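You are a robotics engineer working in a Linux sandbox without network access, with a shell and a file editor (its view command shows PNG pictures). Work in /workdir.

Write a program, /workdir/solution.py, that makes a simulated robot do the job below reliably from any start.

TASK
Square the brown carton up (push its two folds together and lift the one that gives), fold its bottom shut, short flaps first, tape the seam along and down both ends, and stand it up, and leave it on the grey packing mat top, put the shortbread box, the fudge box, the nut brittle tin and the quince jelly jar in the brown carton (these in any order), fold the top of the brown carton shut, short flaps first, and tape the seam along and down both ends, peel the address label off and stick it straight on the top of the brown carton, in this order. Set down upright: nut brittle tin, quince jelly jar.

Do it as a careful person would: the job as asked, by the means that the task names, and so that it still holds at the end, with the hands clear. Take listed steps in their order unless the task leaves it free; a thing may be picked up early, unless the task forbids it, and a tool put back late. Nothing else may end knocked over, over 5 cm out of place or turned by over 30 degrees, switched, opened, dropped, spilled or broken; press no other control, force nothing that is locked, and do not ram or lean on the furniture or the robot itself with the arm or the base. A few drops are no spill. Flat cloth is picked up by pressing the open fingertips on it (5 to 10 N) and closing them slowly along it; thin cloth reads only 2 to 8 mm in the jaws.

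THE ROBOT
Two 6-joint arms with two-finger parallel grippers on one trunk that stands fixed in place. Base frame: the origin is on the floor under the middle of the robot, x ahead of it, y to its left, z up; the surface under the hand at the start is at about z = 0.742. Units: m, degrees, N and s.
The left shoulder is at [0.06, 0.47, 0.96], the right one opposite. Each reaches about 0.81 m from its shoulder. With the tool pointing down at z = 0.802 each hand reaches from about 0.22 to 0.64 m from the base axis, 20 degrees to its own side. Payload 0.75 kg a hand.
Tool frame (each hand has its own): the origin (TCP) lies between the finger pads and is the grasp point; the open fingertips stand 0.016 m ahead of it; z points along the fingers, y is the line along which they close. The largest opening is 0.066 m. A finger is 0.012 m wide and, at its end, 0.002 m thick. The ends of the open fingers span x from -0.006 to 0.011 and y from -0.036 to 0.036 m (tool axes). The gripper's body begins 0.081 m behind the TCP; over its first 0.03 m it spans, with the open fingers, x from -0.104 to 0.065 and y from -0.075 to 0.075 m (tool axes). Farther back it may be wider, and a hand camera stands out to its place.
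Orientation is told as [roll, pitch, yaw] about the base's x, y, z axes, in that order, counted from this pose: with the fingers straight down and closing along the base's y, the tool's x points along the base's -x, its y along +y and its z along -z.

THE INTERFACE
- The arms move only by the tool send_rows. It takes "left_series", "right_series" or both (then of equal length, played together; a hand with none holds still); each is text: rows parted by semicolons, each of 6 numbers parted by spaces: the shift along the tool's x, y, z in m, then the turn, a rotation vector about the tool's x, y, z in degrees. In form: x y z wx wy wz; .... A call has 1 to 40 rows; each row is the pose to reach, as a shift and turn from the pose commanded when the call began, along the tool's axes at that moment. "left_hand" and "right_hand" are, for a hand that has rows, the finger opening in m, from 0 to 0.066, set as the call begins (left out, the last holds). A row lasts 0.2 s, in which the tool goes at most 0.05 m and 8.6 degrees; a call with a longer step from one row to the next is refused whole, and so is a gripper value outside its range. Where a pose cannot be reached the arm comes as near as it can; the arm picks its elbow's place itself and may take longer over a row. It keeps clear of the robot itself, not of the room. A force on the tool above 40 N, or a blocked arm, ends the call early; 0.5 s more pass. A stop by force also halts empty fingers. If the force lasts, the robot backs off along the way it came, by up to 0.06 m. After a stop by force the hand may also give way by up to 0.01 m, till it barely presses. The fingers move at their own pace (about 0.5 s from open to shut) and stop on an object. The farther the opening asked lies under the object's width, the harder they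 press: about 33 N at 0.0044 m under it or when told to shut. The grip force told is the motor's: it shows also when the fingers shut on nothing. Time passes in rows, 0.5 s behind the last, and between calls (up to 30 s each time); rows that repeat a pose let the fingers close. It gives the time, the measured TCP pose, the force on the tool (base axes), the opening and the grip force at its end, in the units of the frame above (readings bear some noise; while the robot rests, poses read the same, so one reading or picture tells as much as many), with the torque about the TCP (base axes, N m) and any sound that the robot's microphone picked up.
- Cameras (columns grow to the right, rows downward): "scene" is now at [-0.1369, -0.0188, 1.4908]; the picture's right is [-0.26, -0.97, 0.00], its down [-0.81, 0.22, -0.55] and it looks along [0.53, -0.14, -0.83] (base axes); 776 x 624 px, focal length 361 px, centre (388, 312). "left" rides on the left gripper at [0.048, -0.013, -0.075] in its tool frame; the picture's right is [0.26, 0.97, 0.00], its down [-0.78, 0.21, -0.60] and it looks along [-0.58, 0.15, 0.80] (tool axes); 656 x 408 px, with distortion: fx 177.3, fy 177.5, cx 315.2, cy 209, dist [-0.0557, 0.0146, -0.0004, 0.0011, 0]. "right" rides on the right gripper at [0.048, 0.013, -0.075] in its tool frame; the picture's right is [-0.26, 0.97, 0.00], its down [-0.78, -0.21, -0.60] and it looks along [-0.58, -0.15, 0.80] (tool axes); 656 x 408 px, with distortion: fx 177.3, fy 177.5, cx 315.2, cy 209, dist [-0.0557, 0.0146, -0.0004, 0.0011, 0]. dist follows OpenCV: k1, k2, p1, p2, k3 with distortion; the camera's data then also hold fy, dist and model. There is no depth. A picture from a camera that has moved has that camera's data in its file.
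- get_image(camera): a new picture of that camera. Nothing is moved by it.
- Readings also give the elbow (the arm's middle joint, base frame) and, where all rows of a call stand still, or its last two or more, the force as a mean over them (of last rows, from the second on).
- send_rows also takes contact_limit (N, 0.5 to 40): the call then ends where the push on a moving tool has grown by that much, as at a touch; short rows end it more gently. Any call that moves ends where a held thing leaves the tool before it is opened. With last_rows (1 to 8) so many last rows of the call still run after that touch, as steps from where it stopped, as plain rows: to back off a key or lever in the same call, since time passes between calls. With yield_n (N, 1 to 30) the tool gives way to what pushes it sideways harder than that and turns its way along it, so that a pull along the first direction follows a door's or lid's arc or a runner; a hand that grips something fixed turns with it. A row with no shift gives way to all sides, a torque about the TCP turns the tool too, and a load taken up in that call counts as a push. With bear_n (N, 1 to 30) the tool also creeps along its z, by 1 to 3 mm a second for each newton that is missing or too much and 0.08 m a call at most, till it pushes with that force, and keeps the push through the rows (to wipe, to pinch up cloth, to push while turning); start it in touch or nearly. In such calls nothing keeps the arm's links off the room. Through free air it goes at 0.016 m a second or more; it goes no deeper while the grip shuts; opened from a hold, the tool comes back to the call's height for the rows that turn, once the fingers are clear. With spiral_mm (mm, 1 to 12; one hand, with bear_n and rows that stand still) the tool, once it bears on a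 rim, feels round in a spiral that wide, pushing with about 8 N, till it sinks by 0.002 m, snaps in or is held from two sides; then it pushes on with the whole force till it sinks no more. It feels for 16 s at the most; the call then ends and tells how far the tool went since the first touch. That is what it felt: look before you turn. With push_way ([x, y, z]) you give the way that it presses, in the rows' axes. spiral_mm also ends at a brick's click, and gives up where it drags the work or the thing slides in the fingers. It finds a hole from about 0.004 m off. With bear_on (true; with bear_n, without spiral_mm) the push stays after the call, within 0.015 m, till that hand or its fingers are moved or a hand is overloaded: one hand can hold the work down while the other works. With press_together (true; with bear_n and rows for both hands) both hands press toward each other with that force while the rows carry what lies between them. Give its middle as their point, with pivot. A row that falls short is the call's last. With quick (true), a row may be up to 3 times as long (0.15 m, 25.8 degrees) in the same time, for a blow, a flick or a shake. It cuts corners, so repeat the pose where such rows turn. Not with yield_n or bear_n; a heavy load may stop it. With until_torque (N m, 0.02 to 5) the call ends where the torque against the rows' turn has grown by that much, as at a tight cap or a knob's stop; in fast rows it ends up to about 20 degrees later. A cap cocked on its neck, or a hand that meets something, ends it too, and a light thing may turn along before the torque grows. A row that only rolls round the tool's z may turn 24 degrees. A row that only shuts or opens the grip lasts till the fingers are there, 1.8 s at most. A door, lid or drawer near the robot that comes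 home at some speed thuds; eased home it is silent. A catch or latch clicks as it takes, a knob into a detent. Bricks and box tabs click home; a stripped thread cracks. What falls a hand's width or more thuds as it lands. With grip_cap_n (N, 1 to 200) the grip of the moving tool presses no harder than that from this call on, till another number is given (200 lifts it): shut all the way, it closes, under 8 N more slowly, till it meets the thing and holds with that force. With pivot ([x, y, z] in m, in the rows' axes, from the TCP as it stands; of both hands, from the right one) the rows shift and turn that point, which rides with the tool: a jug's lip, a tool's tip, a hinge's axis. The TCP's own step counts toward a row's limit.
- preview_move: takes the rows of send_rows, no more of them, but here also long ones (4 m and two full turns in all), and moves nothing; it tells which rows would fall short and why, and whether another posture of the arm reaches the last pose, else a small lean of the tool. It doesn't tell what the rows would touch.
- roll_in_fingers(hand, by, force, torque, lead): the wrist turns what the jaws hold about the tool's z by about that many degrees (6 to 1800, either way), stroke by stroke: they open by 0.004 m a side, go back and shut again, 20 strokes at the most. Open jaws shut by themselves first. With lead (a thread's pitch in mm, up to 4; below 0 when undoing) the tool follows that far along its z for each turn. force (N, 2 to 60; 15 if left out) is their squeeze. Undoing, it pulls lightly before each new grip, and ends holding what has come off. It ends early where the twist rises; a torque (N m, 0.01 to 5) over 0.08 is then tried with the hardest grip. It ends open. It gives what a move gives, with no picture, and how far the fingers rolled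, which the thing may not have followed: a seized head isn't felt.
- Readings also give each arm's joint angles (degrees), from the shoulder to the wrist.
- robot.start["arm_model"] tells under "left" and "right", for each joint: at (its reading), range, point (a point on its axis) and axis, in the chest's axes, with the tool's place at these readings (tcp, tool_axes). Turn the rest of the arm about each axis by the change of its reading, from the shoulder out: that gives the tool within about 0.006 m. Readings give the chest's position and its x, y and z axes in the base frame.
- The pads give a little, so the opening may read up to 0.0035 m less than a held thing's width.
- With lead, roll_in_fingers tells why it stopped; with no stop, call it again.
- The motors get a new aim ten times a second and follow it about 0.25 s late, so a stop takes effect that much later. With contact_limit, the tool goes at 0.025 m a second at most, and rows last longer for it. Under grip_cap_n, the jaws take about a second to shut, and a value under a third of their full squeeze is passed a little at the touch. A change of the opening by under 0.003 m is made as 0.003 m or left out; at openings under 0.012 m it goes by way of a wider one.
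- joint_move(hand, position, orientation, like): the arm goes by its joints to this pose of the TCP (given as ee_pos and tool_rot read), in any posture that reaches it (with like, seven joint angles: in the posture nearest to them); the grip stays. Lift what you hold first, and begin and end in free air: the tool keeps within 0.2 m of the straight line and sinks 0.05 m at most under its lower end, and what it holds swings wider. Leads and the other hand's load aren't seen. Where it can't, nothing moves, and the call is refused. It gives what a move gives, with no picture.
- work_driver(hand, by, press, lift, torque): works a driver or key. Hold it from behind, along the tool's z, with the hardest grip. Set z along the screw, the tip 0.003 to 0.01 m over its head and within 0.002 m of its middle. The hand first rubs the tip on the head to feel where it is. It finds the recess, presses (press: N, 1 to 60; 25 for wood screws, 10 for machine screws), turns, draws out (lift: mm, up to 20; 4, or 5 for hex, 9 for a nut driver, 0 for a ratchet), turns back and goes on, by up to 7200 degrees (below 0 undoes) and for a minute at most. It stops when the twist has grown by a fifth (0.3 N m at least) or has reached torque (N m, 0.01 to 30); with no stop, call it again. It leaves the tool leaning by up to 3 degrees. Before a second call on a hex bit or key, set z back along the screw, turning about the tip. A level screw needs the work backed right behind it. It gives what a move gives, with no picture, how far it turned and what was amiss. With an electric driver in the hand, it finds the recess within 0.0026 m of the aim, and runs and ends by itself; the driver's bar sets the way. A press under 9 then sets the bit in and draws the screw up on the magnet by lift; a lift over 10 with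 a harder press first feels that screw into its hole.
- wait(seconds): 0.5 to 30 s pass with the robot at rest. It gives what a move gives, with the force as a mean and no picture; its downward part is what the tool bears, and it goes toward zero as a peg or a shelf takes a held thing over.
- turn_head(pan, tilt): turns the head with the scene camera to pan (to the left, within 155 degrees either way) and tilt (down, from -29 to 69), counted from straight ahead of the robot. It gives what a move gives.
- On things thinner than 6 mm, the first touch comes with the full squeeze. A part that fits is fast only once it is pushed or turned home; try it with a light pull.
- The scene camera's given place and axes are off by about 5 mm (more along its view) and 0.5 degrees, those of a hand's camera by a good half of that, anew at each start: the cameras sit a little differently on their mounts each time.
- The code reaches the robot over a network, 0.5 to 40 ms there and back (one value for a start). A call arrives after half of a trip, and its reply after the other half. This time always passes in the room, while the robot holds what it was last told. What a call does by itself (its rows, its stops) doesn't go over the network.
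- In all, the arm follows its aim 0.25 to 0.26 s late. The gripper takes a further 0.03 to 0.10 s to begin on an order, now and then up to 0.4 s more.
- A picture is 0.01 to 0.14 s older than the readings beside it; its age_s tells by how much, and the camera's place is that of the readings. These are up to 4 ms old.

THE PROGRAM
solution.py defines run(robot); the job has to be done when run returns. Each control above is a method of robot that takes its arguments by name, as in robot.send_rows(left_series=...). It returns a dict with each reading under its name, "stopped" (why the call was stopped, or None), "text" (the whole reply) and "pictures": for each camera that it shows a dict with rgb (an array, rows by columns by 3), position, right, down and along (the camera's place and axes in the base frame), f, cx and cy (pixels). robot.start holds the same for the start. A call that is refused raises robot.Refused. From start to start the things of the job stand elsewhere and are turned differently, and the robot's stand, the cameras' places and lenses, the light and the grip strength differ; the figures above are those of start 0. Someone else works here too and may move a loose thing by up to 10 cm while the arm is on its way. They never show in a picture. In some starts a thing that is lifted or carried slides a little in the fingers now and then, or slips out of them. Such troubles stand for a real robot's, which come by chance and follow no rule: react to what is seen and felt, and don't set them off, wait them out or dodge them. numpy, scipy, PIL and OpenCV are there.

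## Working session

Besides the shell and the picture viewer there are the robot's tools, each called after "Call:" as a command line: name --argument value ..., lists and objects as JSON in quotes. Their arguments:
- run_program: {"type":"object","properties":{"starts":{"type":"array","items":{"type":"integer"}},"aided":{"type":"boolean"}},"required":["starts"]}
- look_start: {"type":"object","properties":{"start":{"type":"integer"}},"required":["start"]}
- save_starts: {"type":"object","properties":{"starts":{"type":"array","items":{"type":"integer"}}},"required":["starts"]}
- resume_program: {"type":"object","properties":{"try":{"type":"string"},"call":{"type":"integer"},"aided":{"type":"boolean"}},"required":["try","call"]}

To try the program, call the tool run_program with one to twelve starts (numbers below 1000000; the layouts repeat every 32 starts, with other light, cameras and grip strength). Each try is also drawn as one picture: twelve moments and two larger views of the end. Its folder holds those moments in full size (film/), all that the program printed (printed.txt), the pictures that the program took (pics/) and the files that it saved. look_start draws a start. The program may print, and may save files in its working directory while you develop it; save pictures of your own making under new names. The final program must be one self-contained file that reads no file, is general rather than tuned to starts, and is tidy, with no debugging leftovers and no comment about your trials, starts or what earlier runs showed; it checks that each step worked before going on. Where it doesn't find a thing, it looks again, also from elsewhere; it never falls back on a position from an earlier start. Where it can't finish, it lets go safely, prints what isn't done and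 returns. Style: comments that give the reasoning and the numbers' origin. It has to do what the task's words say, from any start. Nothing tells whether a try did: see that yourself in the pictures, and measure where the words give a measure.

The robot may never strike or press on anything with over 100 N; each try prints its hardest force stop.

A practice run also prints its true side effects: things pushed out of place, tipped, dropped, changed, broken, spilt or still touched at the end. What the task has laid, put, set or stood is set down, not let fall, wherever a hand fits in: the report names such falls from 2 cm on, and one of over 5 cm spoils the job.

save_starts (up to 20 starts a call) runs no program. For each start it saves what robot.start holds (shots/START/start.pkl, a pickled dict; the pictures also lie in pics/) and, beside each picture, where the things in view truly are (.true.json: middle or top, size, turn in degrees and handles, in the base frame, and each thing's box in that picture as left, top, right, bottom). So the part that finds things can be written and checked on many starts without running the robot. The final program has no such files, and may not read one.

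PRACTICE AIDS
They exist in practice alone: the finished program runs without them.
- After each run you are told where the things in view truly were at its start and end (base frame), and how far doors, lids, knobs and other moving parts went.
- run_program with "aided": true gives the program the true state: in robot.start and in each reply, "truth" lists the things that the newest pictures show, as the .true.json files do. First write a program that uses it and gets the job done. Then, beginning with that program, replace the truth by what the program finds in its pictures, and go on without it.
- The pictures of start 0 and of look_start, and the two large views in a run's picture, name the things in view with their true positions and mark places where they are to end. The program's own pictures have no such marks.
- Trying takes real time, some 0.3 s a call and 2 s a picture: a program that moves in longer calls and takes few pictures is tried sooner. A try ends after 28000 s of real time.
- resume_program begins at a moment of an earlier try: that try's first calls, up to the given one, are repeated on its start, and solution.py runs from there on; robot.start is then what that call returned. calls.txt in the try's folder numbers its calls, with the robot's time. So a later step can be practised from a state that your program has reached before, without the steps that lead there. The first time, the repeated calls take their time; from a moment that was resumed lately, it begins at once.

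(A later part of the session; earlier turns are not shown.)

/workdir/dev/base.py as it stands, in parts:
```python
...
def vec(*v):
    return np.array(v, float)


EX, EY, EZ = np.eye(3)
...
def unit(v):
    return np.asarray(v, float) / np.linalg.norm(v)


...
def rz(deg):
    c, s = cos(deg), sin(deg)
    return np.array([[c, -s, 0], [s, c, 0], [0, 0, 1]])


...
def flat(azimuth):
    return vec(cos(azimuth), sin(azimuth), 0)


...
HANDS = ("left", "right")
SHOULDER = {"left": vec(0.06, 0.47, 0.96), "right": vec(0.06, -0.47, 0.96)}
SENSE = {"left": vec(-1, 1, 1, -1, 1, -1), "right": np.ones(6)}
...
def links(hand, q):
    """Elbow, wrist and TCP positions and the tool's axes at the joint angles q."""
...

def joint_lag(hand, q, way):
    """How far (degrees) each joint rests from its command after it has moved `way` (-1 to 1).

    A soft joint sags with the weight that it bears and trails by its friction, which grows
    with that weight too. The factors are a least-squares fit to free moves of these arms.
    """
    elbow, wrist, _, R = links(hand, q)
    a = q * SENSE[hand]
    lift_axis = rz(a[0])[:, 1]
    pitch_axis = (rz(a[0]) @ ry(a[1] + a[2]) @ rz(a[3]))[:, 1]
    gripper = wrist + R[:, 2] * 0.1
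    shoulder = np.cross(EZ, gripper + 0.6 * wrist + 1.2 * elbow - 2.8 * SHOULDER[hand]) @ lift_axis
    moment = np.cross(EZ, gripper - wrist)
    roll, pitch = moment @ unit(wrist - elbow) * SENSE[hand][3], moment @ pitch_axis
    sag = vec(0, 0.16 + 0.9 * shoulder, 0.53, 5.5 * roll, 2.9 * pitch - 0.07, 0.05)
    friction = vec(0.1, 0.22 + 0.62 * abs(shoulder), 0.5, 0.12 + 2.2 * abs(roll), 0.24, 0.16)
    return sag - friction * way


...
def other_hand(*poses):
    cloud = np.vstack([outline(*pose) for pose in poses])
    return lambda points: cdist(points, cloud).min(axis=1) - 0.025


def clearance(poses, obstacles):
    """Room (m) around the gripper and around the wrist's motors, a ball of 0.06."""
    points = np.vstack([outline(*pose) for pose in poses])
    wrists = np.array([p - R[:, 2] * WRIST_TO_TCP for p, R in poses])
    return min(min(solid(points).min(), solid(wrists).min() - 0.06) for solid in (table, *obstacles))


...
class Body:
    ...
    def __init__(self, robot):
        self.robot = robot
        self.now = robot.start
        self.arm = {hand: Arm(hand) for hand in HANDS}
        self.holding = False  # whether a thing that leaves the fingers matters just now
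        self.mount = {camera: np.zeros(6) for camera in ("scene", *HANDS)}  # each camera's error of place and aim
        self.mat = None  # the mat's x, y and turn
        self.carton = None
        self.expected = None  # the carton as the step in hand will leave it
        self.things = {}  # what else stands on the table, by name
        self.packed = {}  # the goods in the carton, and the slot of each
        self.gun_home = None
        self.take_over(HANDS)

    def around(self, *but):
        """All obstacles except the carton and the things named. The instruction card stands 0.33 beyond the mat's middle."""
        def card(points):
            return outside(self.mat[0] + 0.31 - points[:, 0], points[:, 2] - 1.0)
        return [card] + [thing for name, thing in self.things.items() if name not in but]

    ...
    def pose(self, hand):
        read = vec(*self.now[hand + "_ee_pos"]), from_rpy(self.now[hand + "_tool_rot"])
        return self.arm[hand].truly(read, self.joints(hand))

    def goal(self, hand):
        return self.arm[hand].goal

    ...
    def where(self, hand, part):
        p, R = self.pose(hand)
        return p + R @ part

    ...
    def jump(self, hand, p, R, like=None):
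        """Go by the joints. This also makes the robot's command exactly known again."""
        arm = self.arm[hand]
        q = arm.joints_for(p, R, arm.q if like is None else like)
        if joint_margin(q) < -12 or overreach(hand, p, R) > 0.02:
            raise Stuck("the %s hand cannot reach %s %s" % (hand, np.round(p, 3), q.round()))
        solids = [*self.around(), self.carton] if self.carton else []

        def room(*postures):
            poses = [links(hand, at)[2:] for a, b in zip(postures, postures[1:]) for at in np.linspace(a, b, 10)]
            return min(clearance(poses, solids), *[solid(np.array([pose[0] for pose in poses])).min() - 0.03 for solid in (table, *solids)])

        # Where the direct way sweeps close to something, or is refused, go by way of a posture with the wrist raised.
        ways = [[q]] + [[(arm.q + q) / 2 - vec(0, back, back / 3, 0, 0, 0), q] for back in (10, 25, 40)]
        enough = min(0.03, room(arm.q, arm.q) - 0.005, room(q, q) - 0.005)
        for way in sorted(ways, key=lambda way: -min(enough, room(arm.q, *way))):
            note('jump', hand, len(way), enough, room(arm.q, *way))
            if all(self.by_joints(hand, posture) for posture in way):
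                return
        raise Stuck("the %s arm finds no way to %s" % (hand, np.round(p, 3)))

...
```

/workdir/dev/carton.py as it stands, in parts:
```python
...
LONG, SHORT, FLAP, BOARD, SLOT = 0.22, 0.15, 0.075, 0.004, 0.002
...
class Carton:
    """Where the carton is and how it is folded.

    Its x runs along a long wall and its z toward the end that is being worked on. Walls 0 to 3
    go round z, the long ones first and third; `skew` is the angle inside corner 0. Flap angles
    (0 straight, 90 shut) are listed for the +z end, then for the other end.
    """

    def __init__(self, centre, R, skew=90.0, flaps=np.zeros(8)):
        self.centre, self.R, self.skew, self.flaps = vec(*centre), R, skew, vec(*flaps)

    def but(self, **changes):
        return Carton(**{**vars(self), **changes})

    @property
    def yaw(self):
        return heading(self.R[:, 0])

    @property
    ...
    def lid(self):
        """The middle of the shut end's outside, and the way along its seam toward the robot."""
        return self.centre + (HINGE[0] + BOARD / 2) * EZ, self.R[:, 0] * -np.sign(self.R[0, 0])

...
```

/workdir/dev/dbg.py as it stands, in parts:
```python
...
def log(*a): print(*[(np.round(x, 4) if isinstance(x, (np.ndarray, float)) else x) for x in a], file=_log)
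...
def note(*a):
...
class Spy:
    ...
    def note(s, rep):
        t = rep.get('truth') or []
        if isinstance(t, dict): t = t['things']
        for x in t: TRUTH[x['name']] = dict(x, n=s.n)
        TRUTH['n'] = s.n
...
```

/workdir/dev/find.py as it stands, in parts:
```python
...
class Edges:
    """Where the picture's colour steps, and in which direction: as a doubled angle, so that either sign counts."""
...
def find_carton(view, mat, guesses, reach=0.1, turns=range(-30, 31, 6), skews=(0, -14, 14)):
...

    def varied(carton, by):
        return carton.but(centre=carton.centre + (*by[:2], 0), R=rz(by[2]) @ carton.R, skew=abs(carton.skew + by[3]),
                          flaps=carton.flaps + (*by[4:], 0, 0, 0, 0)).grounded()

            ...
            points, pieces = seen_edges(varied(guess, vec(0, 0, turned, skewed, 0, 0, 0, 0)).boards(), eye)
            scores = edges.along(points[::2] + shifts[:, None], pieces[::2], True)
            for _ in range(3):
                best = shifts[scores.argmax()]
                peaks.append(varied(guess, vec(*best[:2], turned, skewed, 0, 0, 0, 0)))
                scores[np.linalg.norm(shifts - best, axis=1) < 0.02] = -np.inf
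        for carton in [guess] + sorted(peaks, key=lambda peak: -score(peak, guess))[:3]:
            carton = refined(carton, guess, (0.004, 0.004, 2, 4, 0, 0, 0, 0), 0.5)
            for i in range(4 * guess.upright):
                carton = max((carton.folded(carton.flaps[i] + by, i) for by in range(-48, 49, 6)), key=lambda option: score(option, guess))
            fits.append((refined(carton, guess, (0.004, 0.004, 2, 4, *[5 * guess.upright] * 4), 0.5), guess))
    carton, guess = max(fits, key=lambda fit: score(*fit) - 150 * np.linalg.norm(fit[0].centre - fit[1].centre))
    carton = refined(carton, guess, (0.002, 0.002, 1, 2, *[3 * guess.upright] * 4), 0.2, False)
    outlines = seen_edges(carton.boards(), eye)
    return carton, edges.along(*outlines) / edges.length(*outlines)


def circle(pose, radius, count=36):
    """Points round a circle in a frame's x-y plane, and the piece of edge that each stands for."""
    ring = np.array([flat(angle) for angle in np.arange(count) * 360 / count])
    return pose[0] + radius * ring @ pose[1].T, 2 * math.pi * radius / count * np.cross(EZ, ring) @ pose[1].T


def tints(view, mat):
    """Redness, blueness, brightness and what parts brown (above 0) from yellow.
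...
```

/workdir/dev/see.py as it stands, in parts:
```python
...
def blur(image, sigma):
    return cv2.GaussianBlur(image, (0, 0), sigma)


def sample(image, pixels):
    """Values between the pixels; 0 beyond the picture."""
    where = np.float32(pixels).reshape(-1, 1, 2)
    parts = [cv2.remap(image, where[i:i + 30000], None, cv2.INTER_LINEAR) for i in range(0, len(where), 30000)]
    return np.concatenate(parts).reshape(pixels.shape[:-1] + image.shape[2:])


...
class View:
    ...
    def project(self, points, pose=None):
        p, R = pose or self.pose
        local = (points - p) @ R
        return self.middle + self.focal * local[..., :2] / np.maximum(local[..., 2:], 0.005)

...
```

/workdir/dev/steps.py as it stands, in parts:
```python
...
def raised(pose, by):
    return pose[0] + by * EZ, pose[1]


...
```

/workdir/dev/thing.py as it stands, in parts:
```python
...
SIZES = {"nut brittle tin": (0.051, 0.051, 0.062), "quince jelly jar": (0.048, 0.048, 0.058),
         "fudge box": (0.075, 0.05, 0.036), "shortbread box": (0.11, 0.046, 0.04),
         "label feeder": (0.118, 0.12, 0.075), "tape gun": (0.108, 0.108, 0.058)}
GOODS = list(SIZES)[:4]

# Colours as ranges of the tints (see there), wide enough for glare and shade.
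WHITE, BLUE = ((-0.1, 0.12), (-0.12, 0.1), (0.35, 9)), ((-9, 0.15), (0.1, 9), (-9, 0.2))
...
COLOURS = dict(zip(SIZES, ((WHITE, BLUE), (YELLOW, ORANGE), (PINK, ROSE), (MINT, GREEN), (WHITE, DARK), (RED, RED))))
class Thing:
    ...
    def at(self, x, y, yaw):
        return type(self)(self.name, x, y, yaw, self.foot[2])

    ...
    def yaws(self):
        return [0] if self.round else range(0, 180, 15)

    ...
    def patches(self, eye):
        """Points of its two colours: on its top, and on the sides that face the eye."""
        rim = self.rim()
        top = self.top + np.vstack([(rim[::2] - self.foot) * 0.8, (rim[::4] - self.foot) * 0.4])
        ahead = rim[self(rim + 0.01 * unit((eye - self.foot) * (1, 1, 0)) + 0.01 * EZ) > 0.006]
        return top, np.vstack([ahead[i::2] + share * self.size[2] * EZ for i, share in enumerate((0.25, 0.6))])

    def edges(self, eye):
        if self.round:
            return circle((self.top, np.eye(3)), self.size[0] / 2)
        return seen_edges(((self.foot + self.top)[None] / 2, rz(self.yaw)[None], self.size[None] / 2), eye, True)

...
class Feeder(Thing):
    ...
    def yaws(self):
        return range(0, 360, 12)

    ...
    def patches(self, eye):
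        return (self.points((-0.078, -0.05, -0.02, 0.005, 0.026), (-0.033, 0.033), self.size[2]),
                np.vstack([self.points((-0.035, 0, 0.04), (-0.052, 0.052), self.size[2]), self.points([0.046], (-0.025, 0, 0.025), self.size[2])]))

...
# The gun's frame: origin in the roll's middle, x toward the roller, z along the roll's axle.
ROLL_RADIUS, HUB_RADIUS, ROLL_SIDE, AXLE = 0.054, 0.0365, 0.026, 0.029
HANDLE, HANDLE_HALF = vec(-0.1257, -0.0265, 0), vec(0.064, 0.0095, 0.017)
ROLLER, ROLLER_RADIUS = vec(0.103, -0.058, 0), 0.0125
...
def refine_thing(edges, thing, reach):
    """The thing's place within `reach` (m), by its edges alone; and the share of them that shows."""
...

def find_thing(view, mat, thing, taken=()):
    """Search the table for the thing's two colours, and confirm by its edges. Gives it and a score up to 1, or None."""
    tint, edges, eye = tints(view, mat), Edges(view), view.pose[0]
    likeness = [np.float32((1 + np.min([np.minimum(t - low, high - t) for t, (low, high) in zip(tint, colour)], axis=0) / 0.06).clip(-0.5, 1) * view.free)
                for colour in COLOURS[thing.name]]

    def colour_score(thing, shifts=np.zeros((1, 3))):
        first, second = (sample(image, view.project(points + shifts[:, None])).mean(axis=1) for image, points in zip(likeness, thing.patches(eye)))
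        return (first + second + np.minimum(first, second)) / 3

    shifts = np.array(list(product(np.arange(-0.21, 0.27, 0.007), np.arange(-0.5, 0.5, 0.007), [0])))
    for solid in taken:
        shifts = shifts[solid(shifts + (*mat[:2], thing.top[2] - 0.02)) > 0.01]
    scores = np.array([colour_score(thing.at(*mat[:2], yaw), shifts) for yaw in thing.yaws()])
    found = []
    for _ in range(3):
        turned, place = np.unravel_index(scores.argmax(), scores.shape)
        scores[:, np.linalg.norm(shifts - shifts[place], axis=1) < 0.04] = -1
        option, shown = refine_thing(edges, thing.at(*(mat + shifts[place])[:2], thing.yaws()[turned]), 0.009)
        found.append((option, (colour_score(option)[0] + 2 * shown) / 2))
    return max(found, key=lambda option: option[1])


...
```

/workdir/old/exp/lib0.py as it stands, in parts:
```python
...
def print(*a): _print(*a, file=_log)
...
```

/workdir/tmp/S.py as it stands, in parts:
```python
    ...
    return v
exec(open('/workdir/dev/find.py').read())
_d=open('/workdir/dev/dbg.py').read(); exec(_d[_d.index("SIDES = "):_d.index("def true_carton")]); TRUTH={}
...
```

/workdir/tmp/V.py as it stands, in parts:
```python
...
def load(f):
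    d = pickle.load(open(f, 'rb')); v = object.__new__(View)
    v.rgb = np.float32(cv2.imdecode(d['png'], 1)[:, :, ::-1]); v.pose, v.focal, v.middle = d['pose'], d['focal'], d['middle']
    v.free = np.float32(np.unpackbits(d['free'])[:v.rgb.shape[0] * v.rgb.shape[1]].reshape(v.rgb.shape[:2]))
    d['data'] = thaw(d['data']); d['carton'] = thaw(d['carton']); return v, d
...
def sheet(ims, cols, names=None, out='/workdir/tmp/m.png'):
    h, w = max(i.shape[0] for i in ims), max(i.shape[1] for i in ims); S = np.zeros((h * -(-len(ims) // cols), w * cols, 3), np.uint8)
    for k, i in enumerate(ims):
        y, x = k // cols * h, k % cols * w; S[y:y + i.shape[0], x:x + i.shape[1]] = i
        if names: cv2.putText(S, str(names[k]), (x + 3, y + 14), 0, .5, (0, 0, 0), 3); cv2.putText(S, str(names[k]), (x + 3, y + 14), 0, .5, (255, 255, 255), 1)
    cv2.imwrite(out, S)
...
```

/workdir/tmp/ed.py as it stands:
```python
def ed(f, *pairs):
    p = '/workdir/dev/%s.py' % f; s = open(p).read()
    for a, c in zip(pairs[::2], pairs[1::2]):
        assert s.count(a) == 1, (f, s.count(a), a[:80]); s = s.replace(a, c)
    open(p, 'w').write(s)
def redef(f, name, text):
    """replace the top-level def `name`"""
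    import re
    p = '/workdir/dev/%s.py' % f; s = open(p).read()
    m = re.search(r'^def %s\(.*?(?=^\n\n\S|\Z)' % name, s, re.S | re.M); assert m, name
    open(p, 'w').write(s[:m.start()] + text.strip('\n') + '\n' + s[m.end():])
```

```bash
cd /workdir && sed -n 110,150p dev/see.py; sed -n 235,292p dev/see.py; cat tmp/t1.py; cat tmp/a4.py; cat tmp/V.py; cat tmp/ed.py
```

```text
    rail = np.vstack([parts[:28], pose[0] + CUBE * (0.03, 0.065, 0.01) @ pose[1].T - 0.068 * pose[1][:, 2]])
    return (finger_solids(pose, opening) + [rail, np.vstack([parts[28:], parts[28:] - 0.03 * pose[1][:, 2]])]
            + [np.vstack([a + 0.035 * CUBE, b + 0.03 * CUBE]) for a, b in ((wrist, root), (wrist, elbow))])


# ---------------------------------------------------------------- the mat as a yardstick
# The joints read up to 3 degrees off, which puts a fingertip 2 cm from where it is read. But these
# errors stay the same for a whole job, so pictures of the mat's edges from a few postures give them away.

MAT_HALF = vec(0.15, 0.21)


def mat_edges(x, y, yaw):
    """Points along the mat's edges, anticlockwise, and the edges' directions."""
    corners = np.array([(-1, -1), (1, -1), (1, 1), (-1, 1), (-1, -1)]) * MAT_HALF
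    points = np.vstack([np.linspace(a, b, 32)[1:-1] for a, b in zip(corners, corners[1:])])
    along = np.repeat([EX, EY, -EX, -EY], 30, axis=0)
    return vec(x, y, MAT) + np.insert(points, 2, 0.0, axis=1) @ rz(yaw).T, along @ rz(yaw).T


def warmth(view, sigma):
    """Log of red over blue: wood and card are 0.75 warmer than the mat in any light."""
    smooth = np.log(blur(view.rgb, sigma) + 8)
    return smooth[..., 0] - smooth[..., 2]


def edge_score(view, warm, pixels, normals):
    rise = sample(warm, pixels + 3 * normals) - sample(warm, pixels - 3 * normals)
    return (rise.clip(-0.1, 0.5) * sample(view.free, pixels + 3 * normals) * sample(view.free, pixels - 3 * normals)).sum(axis=-1)


def trace_mat(view, edges, pose, reach):
    """Which edge points are seen, and the pixel and normal of each, within `reach` of where they are expected."""
    pixels, normals = view.normals(*edges, pose)
    offsets = np.arange(-reach - 2, reach + 2.1, 0.5)
    line = pixels[:, None] + offsets[:, None] * normals[:, None]
    level, warm, free = (sample(image, line) for image in (blur(view.rgb[..., 0] - view.rgb[..., 2], 0.7), warmth(view, 0.7), view.free))
    rise = (level[:, 6:-2] - level[:, 2:-6]) * (warm[:, 8:] - warm[:, :-8] > 0.25) * (free[:, 8:] * free[:, :-8] > 0.99)
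    peak = (rise * np.exp(-(offsets[4:-4] / reach) ** 2 / 2)).argmax(axis=1).clip(1, rise.shape[1] - 2)
    before, top, after = (rise[np.arange(len(peak)), peak + i] for i in (-1, 0, 1))
    seen = (before > 0) & (after > 0) & (top >= before) & (top > after)
        b.robot.turn_head(**HEAD)
    view.pose = nudged(view.told if camera == "scene" else b.arm[camera].truly(view.told, b.joints(camera)), b.mount[camera])
    for hand in HANDS:
        solids = arm_solids(hand, b.pose(hand), b.joints(hand), b.opening(hand))
        view.hide(solids[:2] if hand == camera else solids, 3)
    return view


def sighting_poses(hand, mat, count):
    """Postures as unlike each other as can be, high over the table, from which the hand sees the mat."""
    def surroundings(points):
        return np.minimum(points[:, 2] - 0.88, mat[0] + 0.2 - points[:, 0])

    found = []
    for x, y, turned, tilt, roll in product((0.28, 0.46), (-0.15, 0.05, 0.25), (-60, -20, 20, 60), (10, 35, 65), range(-160, 200, 40)):
        p = vec(x, mat[1] + y, 0.98)
        R = aim(heading(p - SHOULDER[hand]) + turned, tilt, roll)
        if in_view(hand, (p, R), vec(*mat[:2], MAT)):
            q = rate_route(hand, [(p, R)], [surroundings], least=10)[1]
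            found += [] if q is None else [q]
    found, chosen = np.array(found), [0]
    while len(chosen) < count:
        chosen.append(cdist(np.exp(1j * np.radians(found)).view(float) * np.repeat((3, 3, 3, 1, 1.5, 1), 2),
                            np.exp(1j * np.radians(found[chosen])).view(float) * np.repeat((3, 3, 3, 1, 1.5, 1), 2)).min(axis=1).argmax())
    return list(found[chosen])


def calibrate(b):
    """Find the mat, then learn from its edges how far off the cameras and the joints' readings are."""
    b.robot.turn_head(**HEAD)
    park(b, *HANDS)
    for pan in (None, -20, 10):
        scene = look(b, pan=pan)
        mat = find_mat(scene)
        if traced := register(scene, mat_edges(*mat)):
            break
    else:
        raise Stuck("the packing mat is not to be seen")
    shots = []
    for hand in HANDS:
        postures = sighting_poses(hand, mat, 18)
        # The carton hides much of the mat, so some pictures are of no use; seven good ones are plenty.
        while postures and sum(shot[0] == hand for shot in shots) < 7:
            q = postures.pop(np.argmin([np.abs(q - b.arm[hand].q).max() for q in postures[:max(1, len(postures) - 10)]]))
            if b.by_joints(hand, q):
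                b.wait(0.5)
                view = look(b, hand)
                trace = register(view, mat_edges(*mat))
                shots += [(hand, b.joints(hand), view, trace)] if trace else []
                note('shot', hand, q.round(), trace and len(trace[0]))
        park(b, hand)
    b.mat, b.mount["scene"], errors, kept = adjust(mat, (scene, traced), shots)
    note('calibration', (mat, scene, traced, shots), b.mat, b.mount['scene'], errors, kept)
    for hand in HANDS:
        if sum(shot[0] == hand for shot in kept) < 4:
            raise Stuck("the %s hand's camera does not make out the mat" % hand)
        b.arm[hand].error, b.mount[hand] = errors[hand][:9], errors[hand][9:]
    b.take_over(HANDS)
exec(open('/workdir/tmp/V.py').read().split("if __name__")[0])
def feat(v, pts, left):
    L = np.log(blur(v.rgb, 0.7) + 8)
    mid = np.mean([sample(L, v.project(pts + o * left)) for o in (-0.014, -0.008, 0.008, 0.014)], axis=0)
    side = np.mean([sample(L, v.project(pts + o * left)) for o in (-0.05, -0.04, 0.04, 0.05)], axis=0)
    d = mid - side
    return ' '.join('%3.0f/%-3.0f' % (100 * (x[0] - x[2]), 100 * x[1]) for x in d)
ims = []; names = []
for f in sorted(glob.glob('runs/077_*/views/*taped_scene*') + glob.glob('runs/077_*/views/*far_*')):
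    v, d = load(f); c = d['carton']; top, seam = c.lid(); left = np.cross(seam, EZ); e = LONG / 2 + BOARD
    tag = f.split('start')[1].replace('/views/', ':')[:8] + ('B' if c.centre[2] > 0.83 else 'T')
    if 'far' in f: print(tag, 'far ', feat(v, top - e * seam - np.outer((0.012, 0.025, 0.04, 0.075), EZ), left))
    else: print(tag, 'lid', feat(v, top + np.outer(np.linspace(-0.095, 0.095, 6), seam), left), '| near', feat(v, top + e * seam - np.outer((0.012, 0.025, 0.04), EZ), left))
    p = v.project(top - (e * seam + 0.03 * EZ if 'far' in f else -0.04 * seam)); h = 100 if 'far' in f else 62
    p = np.clip(p, h, np.array(v.rgb.shape[1::-1]) - h); ims.append(cv2.resize(picture(v, (p[0] - h, p[1] - h, p[0] + h, p[1] + h), 2), (180, 180))); names.append(tag)
sheet(ims, 8, names)
exec(open('/workdir/tmp/a3.py').read().split("for x in (0.45,)")[0])
def near(c, r0, r1, depth):
    wall = LONG / 2 + BOARD + ROLLER_RADIUS
    def f(): return [gun_at(c, GUN_HOLD, *s) for s in [(0.108, 0.013, 40, 0, 0), (wall + .008, .017, r0, 0, 0), (wall, -.006, r0, 0, 0), (wall, -depth, r1, 0, 0), (wall + .01, -depth, r1 + 4, 0, 0)]]
    try: p = b.choose('right', f, [()], [c], least=-60)
    except NoWay: return 'none'
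    return '%3.0f %-22s' % (p.room, why('right', p.route, [c], p.posture)[3:22] if p.room < 5 else '')
for legs in (FLAP, 0):
  for x, y, yaw in ((0.45, -0.11, -36), (0.45, -0.14, -36), (0.47, -0.17, -36), (0.47, -0.14, -44), (0.49, -0.17, -44), (0.47, -0.2, -30), (0.49, -0.23, -36)):
    c = on_end(x, y, yaw, 90, legs).folded(90, 0, 1, 2, 3)
    pose = gun_at(c, GUN_HOLD, -0.1385, -0.05, 118, 0, 0)
    try: q = solve_joints('right', *pose[:2]); L = load_('right', q, placed(pose[:2], relative(GUN_HOLD, (np.zeros(3), np.eye(3))))[0])
    except Exception: L = 9
    print(legs, x, y, yaw, 'load %.2f' % L, *[near(c, *o) for o in ((8, 8, .05), (8, 16, .045), (12, 22, .045), (20, 28, .045))], sep='|')
import os, sys, glob
os.makedirs('/workdir/tmp/v', exist_ok=True); CWD = os.getcwd(); os.chdir('/workdir/tmp/v')
for _f in 'base carton see find thing dbg steps pack main'.split() + os.environ.get('EXTRA', '').split():
    exec(compile(open('/workdir/dev/%s.py' % _f).read(), _f, 'exec'))
os.chdir('/workdir')
def load(f):
    d = pickle.load(open(f, 'rb')); v = object.__new__(View)
    v.rgb = np.float32(cv2.imdecode(d['png'], 1)[:, :, ::-1]); v.pose, v.focal, v.middle = d['pose'], d['focal'], d['middle']
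    v.free = np.float32(np.unpackbits(d['free'])[:v.rgb.shape[0] * v.rgb.shape[1]].reshape(v.rgb.shape[:2]))
    d['data'] = thaw(d['data']); d['carton'] = thaw(d['carton']); return v, d
def picture(v, box=None, scale=2, cartons=(), points=()):
    im = cv2.resize(np.uint8(v.rgb[:, :, ::-1]), None, fx=scale, fy=scale, interpolation=cv2.INTER_CUBIC)
    for c, col in zip(cartons, ((0, 255, 0), (255, 0, 255), (255, 255, 0))):
        for p in v.project(seen_edges(c.boards(), v.pose[0])[0]): cv2.circle(im, tuple(np.int32((p + .5) * scale).tolist()), 1, col, -1)
    for p in points: cv2.circle(im, tuple(np.int32((v.project(p) + .5) * scale).tolist()), 1, (255, 0, 0), -1)
    return im if box is None else im[int(box[1] * scale):int(box[3] * scale), int(box[0] * scale):int(box[2] * scale)]
def sheet(ims, cols, names=None, out='/workdir/tmp/m.png'):
    h, w = max(i.shape[0] for i in ims), max(i.shape[1] for i in ims); S = np.zeros((h * -(-len(ims) // cols), w * cols, 3), np.uint8)
    for k, i in enumerate(ims):
        y, x = k // cols * h, k % cols * w; S[y:y + i.shape[0], x:x + i.shape[1]] = i
        if names: cv2.putText(S, str(names[k]), (x + 3, y + 14), 0, .5, (0, 0, 0), 3); cv2.putText(S, str(names[k]), (x + 3, y + 14), 0, .5, (255, 255, 255), 1)
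    cv2.imwrite(out, S)
if __name__ == '__main__':
    fs = [f for p in sys.argv[1:] for f in sorted(glob.glob('/workdir/runs/' + p))]; ims = []
    for f in fs:
        v, d = load(f); ims.append(picture(v, (230, 130, 680, 420), 1.4) if v.rgb.shape[1] > 700 else picture(v, None, 0.96))
    sheet(ims, 2 if len(ims) > 1 else 1, [f.split('runs/')[1].replace('views/', '') for f in fs])
def ed(f, *pairs):
    p = '/workdir/dev/%s.py' % f; s = open(p).read()
    for a, c in zip(pairs[::2], pairs[1::2]):
        assert s.count(a) == 1, (f, s.count(a), a[:80]); s = s.replace(a, c)
    open(p, 'w').write(s)
def redef(f, name, text):
    """replace the top-level def `name`"""
    import re
    p = '/workdir/dev/%s.py' % f; s = open(p).read()
    m = re.search(r'^def %s\(.*?(?=^\n\n\S|\Z)' % name, s, re.S | re.M); assert m, name
    open(p, 'w').write(s[:m.start()] + text.strip('\n') + '\n' + s[m.end():])
```

```bash
cd /workdir && grep -h -E 'th90|th135|held ' runs/077_*/log.txt | sed -e 's/c\[[^]]*\]//; s/f\[[^]]*\]//' | head -30 | cut -c1-120; grep -n 'PARK\b' dev/see.py | head -3; sed -n 215,235p dev/see.py; ls runs/077_start1/views | grep -v carton | grep -v hold | tr '\n' ' ' | cut -c1-900
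```

```text
#128 th90  yaw-107 zt90 sk89  | l e[-2 -4 3] F[-2 4 14] w0 r e[4 -4 1] F[-4 -4 2] w60
#129 th135  yaw-107 zt87 sk134  | l e[-2 -5 4] F[-1 1 14] w0 r e[7 -9 7] F[-15 -16 14] w59
#130 held  yaw-107 zt86 sk135  | l e[-2 -5 4] F[-1 1 12] w0 r e[9 -8 7] F[-9 -11 10] w59
STOP 191 stopped in row 2 (right hand): the held thing left the tool; the commanded pose is now the measured one
#121 th90  yaw-106 zt90 sk88  | l e[-2 -2 3] F[-2 4 16] w0 r e[4 -5 2] F[-4 -3 3] w60
#122 th135  yaw-106 zt90 sk134  | l e[-2 -2 3] F[-3 5 17] w0 r e[4 -3 3] F[-4 -4 3] w60
#123 held  yaw-106 zt90 sk135  | l e[-2 -2 3] F[-2 4 16] w0 r e[5 -2 2] F[-3 -3 2] w60
STOP 183 stopped in row 2 (right hand): the held thing left the tool; the commanded pose is now the measured one
#99 th90  yaw-116 zt90 sk89  | l e[-5 -1 3] F[-1 1 13] w0 r e[4 -3 3] F[-4 -3 4] w60
#100 th135  yaw-116 zt87 sk135  | l e[-5 -3 6] F[0 -1 13] w0 r e[7 -8 7] F[-19 -15 18] w58
#101 held  yaw-116 zt86 sk135  | l e[-4 -3 6] F[1 -1 12] w0 r e[9 -8 7] F[-13 -13 13] w59
#108 th90  yaw-100 zt90 sk89  | l e[-0 -2 3] F[-2 3 17] w0 r e[4 -3 1] F[-4 -5 3] w60
#109 th135  yaw-100 zt90 sk134  | l e[0 -2 3] F[-3 3 18] w0 r e[5 -4 2] F[-6 -8 6] w60
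#110 held  yaw-100 zt90 sk135  | l e[0 -3 3] F[-2 3 16] w0 r e[6 -4 3] F[-5 -8 6] w60
STOP 175 stopped in row 2 (right hand): the held thing left the tool; the commanded pose is now the measured one
STOP 190 stopped in row 2 (right hand): the held thing left the tool; the commanded pose is now the measured one
#114 th90  yaw-109 zt90 sk87  | l e[0 -2 3] F[-2 3 16] w0 r e[4 -4 2] F[-5 -3 2] w60
#115 th135  yaw-109 zt90 sk134  | l e[1 -2 3] F[-1 4 14] w0 r e[5 -3 2] F[-4 -4 4] w60
#116 held  yaw-109 zt90 sk135  | l e[1 -2 3] F[-1 3 15] w0 r e[5 -1 1] F[-3 -2 3] w60
STOP 167 stopped in row 2 (right hand): the held thing left the tool; the commanded pose is now the measured one
#115 th90  yaw-102 zt90 sk90  | l e[1 -2 5] F[-4 7 17] w0 r e[4 -4 2] F[-3 -4 3] w60
#116 th135  yaw-102 zt90 sk135  | l e[1 -2 5] F[-3 6 18] w0 r e[3 -5 2] F[-5 -7 4] w60
#117 held  yaw-102 zt90 sk135  | l e[2 -2 5] F[-1 4 17] w0 r e[5 -5 2] F[-5 -7 5] w60
STOP 194 stopped in row 2 (right hand): the held thing left the tool; the commanded pose is now the measured one
#113 th90  yaw-115 zt90 sk88  | l e[-0 -1 3] F[-1 1 15] w0 r e[3 -4 2] F[-4 -3 2] w60
STOP 179 stopped in row 2 (right hand): the held thing left the tool; the commanded pose is now the measured one
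STUCK 231 shut and tape the bottom a long flap is not held down
#165 th90  yaw-112 zt90 sk88  | l e[-1 -2 3] F[-1 1 12] w0 r e[3 -5 3] F[-5 -3 3] w60
#166 th135  yaw-113 zt87 sk135  | l e[0 -4 7] F[1 -1 13] w0 r e[7 -11 7] F[-23 -17 17] w59
#167 held  yaw-113 zt87 sk135  | l e[2 -3 7] F[1 -1 14] w0 r e[9 -11 8] F[-17 -15 15] w59
226:PARK = {"left": (vec(0.28, 0.40, 1.08), aim(-15, 10)), "right": (vec(0.28, -0.48, 1.08), aim(0, 10))}
CAMERA_AT = {"left": vec(0.048, -0.013, -0.075), "right": vec(0.048, 0.013, -0.075)}
CAMERA_ALONG = {"left": vec(-0.58, 0.15, 0.80), "right": vec(-0.58, -0.15, 0.80)}


def in_view(hand, pose, point):
    """Whether a point is well inside the hand camera's picture, and beyond the fingers."""
    way = unit(pose[1].T @ (point - pose[0]) - CAMERA_AT[hand])
    return way @ CAMERA_ALONG[hand] > cos(38) and way[0] > -0.45


HEAD = {"pan": -5, "tilt": 50}
PARK = {"left": (vec(0.28, 0.40, 1.08), aim(-15, 10)), "right": (vec(0.28, -0.48, 1.08), aim(0, 10))}


def look(b, camera="scene", pan=None):
    """A new view, its pose corrected and the robot marked in it. With `pan` the head looks aside for it."""
    if pan is not None:
        b.robot.turn_head(**{**HEAD, "pan": pan})
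    view = View(b.picture(camera))
    if pan is not None:
        b.robot.turn_head(**HEAD)
0062_thing_fud.pkl 0062_thing_lab.pkl 0062_thing_nut.pkl 0062_thing_qui.pkl 0062_thing_sho.pkl 0062_thing_tap.pkl 0066_recheck_qui.pkl 0079_thing_qui.pkl 0160_recheck_tap.pkl 0237_recheck_tap.pkl 0326_taped_scene.pkl 0329_far_right.pkl 0407_thing_fud.pkl 0407_thing_nut.pkl 0407_thing_qui.pkl 0407_thing_sho.pkl 0410_recheck_fud.pkl 0414_stuck_scene.pkl 0420_thing_fud.pkl 0420_thing_lab.pkl 0420_thing_nut.pkl 0420_thing_qui.pkl 0420_thing_sho.pkl 0420_thing_tap.pkl 0432_thing_fud.pkl 0432_thing_nut.pkl 0432_thing_qui.pkl 0432_thing_sho.pkl 0435_recheck_sho.pkl 0447_thing_sho.pkl 0450_recheck_sho.pkl 0468_recheck_qui.pkl 0481_thing_qui.pkl 0484_recheck_fud.pkl 0495_thing_fud.pkl 0498_recheck_fud.pkl 0512_recheck_qui.pkl 0530_recheck_nut.pkl 0544_thing_nut.pkl 0547_recheck_nut.pkl 0563_packed_scene.pkl 0623_recheck_tap.pkl 0712_taped_scene.pkl 0715_far_right.pkl 0731_recheck_lab.pkl 0737_pee
```

```bash
cd /workdir/tmp && cat > p.py <<'EOF'
from ed import *
ed('base',
'''def joint_lag(hand, q, way):''',
'''def shoulder_load(hand, q):
    """The moment of the arm's own weight about the shoulder, in the gripper's weights times metres."""
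    elbow, wrist, _, R = links(hand, q)
    return (1.6 * wrist + 0.1 * R[:, 2] + 1.2 * elbow - 2.8 * SHOULDER[hand]) @ flat(q[0] * SENSE[hand][0])


def joint_lag(hand, q, way):''',
'''    lift_axis = rz(a[0])[:, 1]
''', '',
'''    gripper = wrist + R[:, 2] * 0.1
    shoulder = np.cross(EZ, gripper + 0.6 * wrist + 1.2 * elbow - 2.8 * SHOULDER[hand]) @ lift_axis
    moment = np.cross(EZ, gripper - wrist)
''', '''    shoulder, moment = shoulder_load(hand, q), np.cross(EZ, 0.1 * R[:, 2])
''',
'''        self.holding = False  # whether a thing that leaves the fingers matters just now
''', '''        self.holding = None  # the thing that a hand carries, as it stood before
''',
'''        self.gun_home = None
''', '''        self.gun_home = None
        self.pinch = None  # how the left hand holds the label, from the peeling till it lies on the lid
        self.label_laid = False
        self.mishaps = 0  # since the last progress
''',
'''        solids = [*self.around(), self.carton] if self.carton else []

        def room(*postures):
            poses = [links(hand, at)[2:] for a, b in zip(postures, postures[1:]) for at in np.linspace(a, b, 10)]
            return min(clearance(poses, solids), *[solid(np.array([pose[0] for pose in poses])).min() - 0.03 for solid in (table, *solids)])

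        # Where the direct way sweeps close to something, or is refused, go by way of a posture with the wrist raised.
        ways = [[q]] + [[(arm.q + q) / 2 - vec(0, back, back / 3, 0, 0, 0), q] for back in (10, 25, 40)]
        enough = min(0.03, room(arm.q, arm.q) - 0.005, room(q, q) - 0.005)
        for way in sorted(ways, key=lambda way: -min(enough, room(arm.q, *way))):
            note('jump', hand, len(way), enough, room(arm.q, *way))
''', '''        solids = [table, other_hand(*[self.goal(other) for other in HANDS if other != hand])]
        solids += [*self.around(), self.carton] if self.carton else []

        def room(*postures):
            poses = [links(hand, at)[2:] for a, b in zip(postures, postures[1:]) for at in np.linspace(a, b, 10)]
            tips = np.array([pose[0] for pose in poses])
            return vec(*[min(clearance(poses, [solid]), solid(tips).min() - 0.03) for solid in solids])

        # Where the direct way sweeps close to something, or is refused, go by way of a posture with the wrist raised.
        ways = [[q]] + [[(arm.q + q) / 2 - vec(0, back, back / 3, 0, 0, 0), q] for back in (10, 25, 40)]
        enough = np.minimum(np.minimum(room(arm.q, arm.q), room(q, q)) - 0.005, 0.03)
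        for way in sorted(ways, key=lambda way: (enough - room(arm.q, *way)).clip(0).max()):
            note('jump', hand, len(way), enough.min(), room(arm.q, *way).min())
''')
ed('carton',
'''    (0 straight, 90 shut) are listed for the +z end, then for the other end.
    """

    def __init__(self, centre, R, skew=90.0, flaps=np.zeros(8)):
        self.centre, self.R, self.skew, self.flaps = vec(*centre), R, skew, vec(*flaps)
''', '''    (0 straight, 90 shut) are listed for the +z end, then for the other end. `strips` counts the
    strips of tape on the +z end.
    """

    def __init__(self, centre, R, skew=90.0, flaps=np.zeros(8), strips=0):
        self.centre, self.R, self.skew, self.flaps, self.strips = vec(*centre), R, skew, vec(*flaps), strips
''')
ed('find',
'''            for i in range(4 * guess.upright):''', '''            for i in range(4 * swinging(guess)):''',
'''*[5 * guess.upright] * 4)''', '''*[5 * swinging(guess)] * 4)''',
'''*[3 * guess.upright] * 4)''', '''*[3 * swinging(guess)] * 4)''',
'''    def varied(carton, by):''', '''    def swinging(guess):
        return guess.upright and not guess.strips

    def varied(carton, by):''')
open('/workdir/dev/find.py', 'a').write('''

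def shows_tape(view, carton, point, normal):
    """Whether the seam at this point differs from the card beside the strip: tape is warmer by 0.12 and more, or glares."""
    across = np.cross(carton.lid()[1], EZ)
    pixels = view.project(point + np.array([(0.011, 0.045), (-0.011, -0.045)])[..., None] * across)
    pixels = pixels[sample(view.free, pixels).min(axis=1) > 0.99]
    if not len(pixels) or unit(view.pose[0] - point) @ normal < 0.25:
        return False
    logs = sample(np.log(blur(view.rgb, 0.7) + 8), pixels)
    red, _, blue = (logs[:, 0] - logs[:, 1]).mean(axis=0)
    return red - blue > 0.12 or blue > 0.12 and red - blue < -0.05
''')
ed('thing',
'''GOODS = list(SIZES)[:4]
''', '''GOODS = list(SIZES)[:4]
LIDS = {"nut brittle tin": 0.051, "quince jelly jar": 0.044}
''',
'''            return circle((self.top, np.eye(3)), self.size[0] / 2)''', '''            return circle((self.top, np.eye(3)), LIDS[self.name] / 2)''',
'''ROLL_RADIUS, HUB_RADIUS, ROLL_SIDE, AXLE = 0.054, 0.0365, 0.026, 0.029
HANDLE, HANDLE_HALF = vec(-0.1257, -0.0265, 0), vec(0.064, 0.0095, 0.017)''',
'''ROLL_RADIUS, HUB_RADIUS, ROLL_SIDE, AXLE = 0.054, 0.0375, 0.0255, 0.029
HANDLE, HANDLE_HALF = vec(-0.1217, -0.027, 0), vec(0.064, 0.0105, 0.015)''')
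redef('thing', 'find_thing', '''
def likeness(view, tint, colour):
    """How well each pixel has this colour, from -0.5 to 1. Glare may bleach a light one."""
    margin = np.min([np.minimum(t - low, high - t) for t, (low, high) in zip(tint, colour)], axis=0)
    bleached = (colour[2][0] > 0) & (view.rgb.min(axis=2) > 235)
    return np.float32(np.where(bleached, 1, (1 + margin / 0.06).clip(-0.5, 1)) * view.free)


def find_thing(view, mat, thing, taken=(), before=None):
    """Search the table for the thing's two colours, and confirm by its edges. Gives it and a score up to about 1."""
    tint, edges, eye = tints(view, mat), Edges(view), view.pose[0]
    images = [likeness(view, tint, colour) for colour in COLOURS[thing.name]]

    def colour_score(thing, shifts=np.zeros((1, 3))):
        first, second = (sample(image, view.project(points + shifts[:, None])).mean(axis=1) for image, points in zip(images, thing.patches(eye)))
        return (first + second + np.minimum(first, second)) / 3

    def confirmed(guess, reach, bonus=0.0):
        option, shown = refine_thing(edges, guess, reach)
        return option, colour_score(option)[0] / 2 + shown + bonus

    shifts = np.array(list(product(np.arange(-0.21, 0.3, 0.007), np.arange(-0.5, 0.55, 0.007), [0])))
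    for solid in taken:
        shifts = shifts[solid(shifts + (*mat[:2], thing.top[2] - 0.02)) > 0.01]
    scores = np.array([colour_score(thing.at(*mat[:2], yaw), shifts) for yaw in thing.yaws()])
    # What is half hidden fits in several ways, so the place where it was `before` counts for more.
    found = [confirmed(before, 0.018, 0.2)] if before else []
    for _ in range(3):
        turned, place = np.unravel_index(scores.argmax(), scores.shape)
        scores[:, np.linalg.norm(shifts - shifts[place], axis=1) < 0.04] = -1
        found.append(confirmed(thing.at(*(mat + shifts[place])[:2], thing.yaws()[turned]), 0.009))
    return max(found, key=lambda option: option[1])
''')
EOF
python3 p.py; cd /workdir; cat > tmp/c1.py <<'EOF'
exec(open('/workdir/tmp/V.py').read().split("if __name__")[0])
# shoulder load same as before?
q = vec(30, 40, 80, 10, 50, 20)
for h in HANDS:
    e, w, _, R = links(h, q); a = q * SENSE[h]
    print(shoulder_load(h, q), np.cross(EZ, w + .1 * R[:, 2] + .6 * w + 1.2 * e - 2.8 * SHOULDER[h]) @ rz(a[0])[:, 1])
def tape_spots(carton):
    (top, seam), edge = carton.lid(), LONG / 2 + BOARD
    return ([(top + way * edge - depth * EZ, way) for way in (-seam, seam) for depth in (0.011, 0.028)] + [(top + s * seam, EZ) for s in np.linspace(-0.095, 0.095, 11)])
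for f in sorted(glob.glob('runs/077_*/views/*taped_scene*') + glob.glob('runs/077_*/views/*far_*')):
    v, d = load(f); c = d['carton']
    s = ''.join('#' if shows_tape(v, c, *p) else '.' for p in tape_spots(c))
    print(f.split('start')[1].replace('/views/', ':')[:13], s[:2], s[4:], s[2:4], end=' | ' if 'taped' in f else '\n')
EOF
python3 tmp/c1.py; ls runs/077_start1; grep -il tape runs/077_start1/*.txt
```

```text
1.1022759669830797 1.1022759669830795
1.1022759669830797 1.1022759669830795
0:0335_taped_ .. #####....## ## | 0:0338_far_ri ## ........... ..
1:0326_taped_ .. ######..... .. | 1:0329_far_ri ## ........... ..
1:0712_taped_ .. ######..... .. | 1:0715_far_ri ## #######.... ..
10:0302_taped .. ########### .. | 10:0305_far_r ## ######...## ..
10:0697_taped .. ########... .. | 10:0700_far_r ## ########### ..
24:0338_taped .. ########### .. | 24:0341_far_r ## #.######... ..
24:0685_taped .. ########### .. | 24:0688_far_r ## #########.. ..
24:0815_taped .. ########### .. | 24:0818_far_r ## #########.. ..
24:0938_taped .. ########### .. | 24:0941_far_r ## ########... ..
29:0377_taped .. ########### .. | 29:0380_far_r ## ........... ..
29:0743_taped .. #.....##### .. | 29:0746_far_r ## #.....#.... ..
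5:0312_taped_ .. .....#.#..# .. | 5:0315_far_ri .. .#..######. ..
5:0435_taped_ .. .......#... .. | 5:0438_far_ri .# .####...... ..
5:0545_taped_ .. #.......... .. | 5:0548_far_ri ## #..##...... ..
5:0939_taped_ .. ########### .. | 5:0942_far_ri ## ######..... ..
calls.txt
film
film.png
log.txt
mark_1.pkl
mark_10.pkl
mark_10_600.pkl
mark_10_711.pkl
mark_11.pkl
mark_11_728.pkl
mark_2.pkl
mark_2_131.pkl
mark_2_88.pkl
mark_3.pkl
mark_3_143.pkl
mark_4.pkl
mark_4_156.pkl
mark_5.pkl
mark_5_178.pkl
mark_5_193.pkl
mark_5_207.pkl
mark_5_229.pkl
mark_5_325.pkl
mark_6.pkl
mark_6_342.pkl
mark_6_358.pkl
mark_6_369.pkl
mark_7.pkl
mark_7_382.pkl
mark_7_394.pkl
mark_8.pkl
mark_8_406.pkl
mark_8_431.pkl
mark_8_465.pkl
mark_8_509.pkl
mark_8_527.pkl
mark_8_562.pkl
mark_9.pkl
mark_9_576.pkl
mark_9_588.pkl
pics
printed.txt
solution.py
views
runs/077_start1/log.txt
```

```bash
cd /workdir; cat > tmp/c2.py <<'EOF'
exec(open('/workdir/tmp/V.py').read().split("if __name__")[0])
ims = []; names = []
for f in sorted(glob.glob('runs/077_*/views/*taped_scene*') + glob.glob('runs/077_*/views/*far_*')):
    if 'start24' in f: continue
    v, d = load(f); c = d['carton']; top, seam = c.lid(); left = np.cross(seam, EZ)
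    g = top + np.linspace(-0.07, 0.07, 70)[:, None, None] * left + np.linspace(-0.125, 0.125, 125)[None, :, None] * seam
    ims.append(cv2.resize(np.uint8(sample(v.rgb, v.project(g))[:, :, ::-1]), None, fx=2, fy=2, interpolation=cv2.INTER_CUBIC)); names.append(f.split('start')[1].replace('/views/', ':')[:11])
sheet(ims, 4, names)
EOF
python3 tmp/c2.py
```

```text
(no output)
```

View /workdir/tmp/m.png

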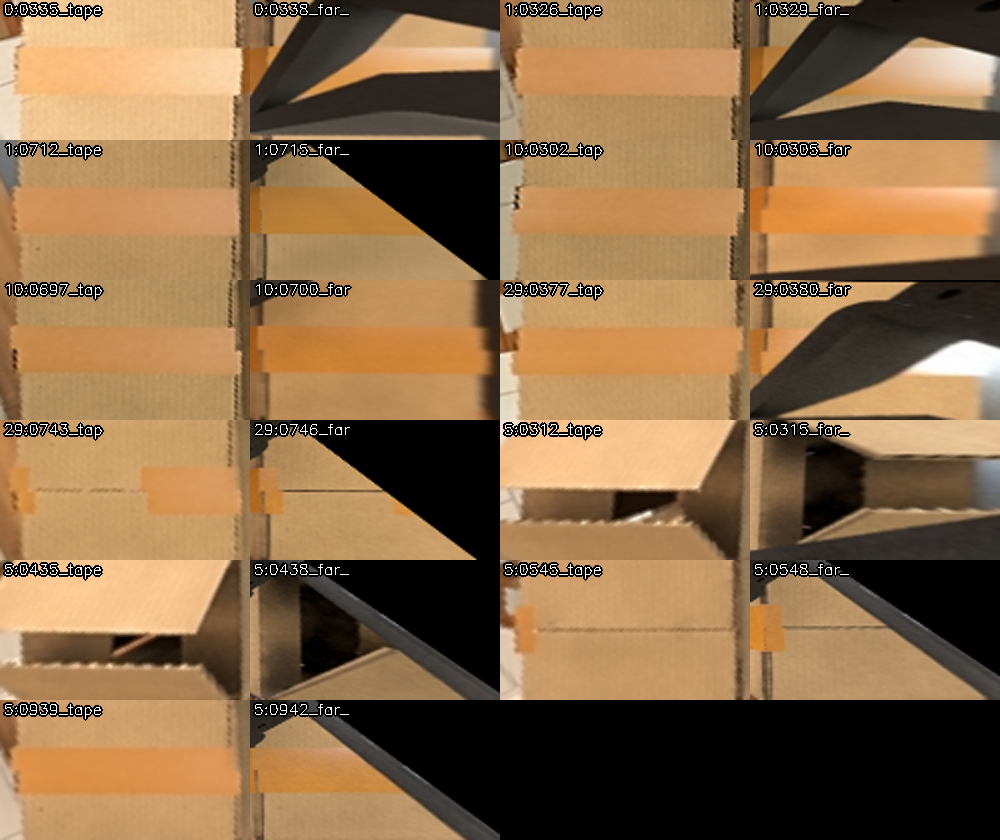

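```bash
cd /workdir; cat > tmp/c3.py <<'EOF'
exec(open('/workdir/tmp/V.py').read().split("if __name__")[0])
for f in sorted(glob.glob('runs/077_*/views/*taped_scene*')):
    if '0815' in f or '0938' in f: continue
    v, d = load(f); c = d['carton']; top, seam = c.lid(); left = np.cross(seam, EZ); L = np.log(blur(v.rgb, 0.7) + 8); o = []
    for s in np.linspace(-0.095, 0.095, 6):
        g = top + s * seam + np.array([(0.012, 0.036), (-0.012, -0.036)])[..., None, None, None] * left + np.linspace(-0.004, 0.004, 3)[:, None, None] * left + np.linspace(-0.005, 0.005, 3)[:, None] * seam
        x = sample(L, v.project(g)).mean(axis=(2, 3)); r, gg, bb = (x[:, 0] - x[:, 1]).mean(axis=0)
        line = sample(L[..., 1], v.project(top + s * seam + np.linspace(-0.012, 0.012, 17)[:, None, None] * left + np.linspace(-0.007, 0.007, 5)[:, None] * seam)).mean(axis=1)
        o.append('%3.0f/%-3.0f/%-3.0f|%2.0f' % (100 * (r - gg), 100 * (bb - gg), 100 * gg, 100 * (np.median(line) - line.min())))
    print(f.split('start')[1].replace('/views/', ':')[:7], *o)
EOF
python3 tmp/c3.py
```

```text
0:0335_   9/-14/-5 | 0   7/-10/-4 | 1   6/-6 /-2 | 1   2/-0 /3  | 1  -1/4  /6  | 1  -4/7  /10 | 1
1:0326_  11/-12/-1 | 0  10/-10/-1 | 1   9/-6 /1  | 1   8/-2 /4  | 1   7/2  /6  | 1   6/4  /9  | 1
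1:0712_  11/-11/-1 | 1  10/-9 /-1 | 0   9/-6 /0  | 1   8/-2 /1  | 1   7/1  /5  | 1   6/4  /7  | 1
10:0302  11/-7 /2  | 3  12/-10/-2 | 2  12/-11/-2 | 1  12/-11/-1 | 0  11/-8 /-1 | 1  10/-4 /3  | 1
10:0697  14/-19/-6 | 1  13/-16/-5 | 2  13/-12/-3 | 1  11/-7 /-1 | 1  10/-3 /2  | 1   8/1  /5  | 0
24:0338  17/-34/-10| 1  17/-33/-12| 0  17/-28/-10| 1  14/-24/-7 | 2  14/-17/-6 | 0  13/-14/-2 | 1
24:0685  17/-37/-13| 2  16/-33/-11| 1  16/-31/-11| 1  16/-27/-11| 1  14/-21/-7 | 1  13/-17/-4 | 1
29:0377  13/-20/-6 | 1  13/-20/-7 | 1  13/-20/-7 | 1  12/-19/-5 | 1  11/-15/-4 | 0  10/-11/-2 | 1
29:0743   8/-17/-5 | 2  -0/1  /1  | 8  -0/1  /1  |10   6/-9 /-3 | 2  10/-12/-5 | 1   9/-7 /-1 | 0
5:0312_  -0/2  /-7 |20   1/-1 /-20|35   1/1  /-23|49   8/-11/-84|159   4/-1 /-34|68   3/-3 /9  |19
5:0435_   0/0  /-7 |53   2/-2 /-17|81   2/-1 /-23|100   7/-6 /-19|105   6/-6 /-41|161   1/-1 /20 |20
5:0545_  14/-23/-12| 2  -0/0  /-1 | 9  -0/0  /0  | 7  -0/0  /-0 | 7   0/0  /-3 |13   0/-0 /-0 | 9
5:0939_  16/-29/-8 | 1  15/-28/-9 | 1  15/-26/-8 | 1  15/-23/-8 | 1  13/-18/-6 | 1  12/-13/-2 | 0
```

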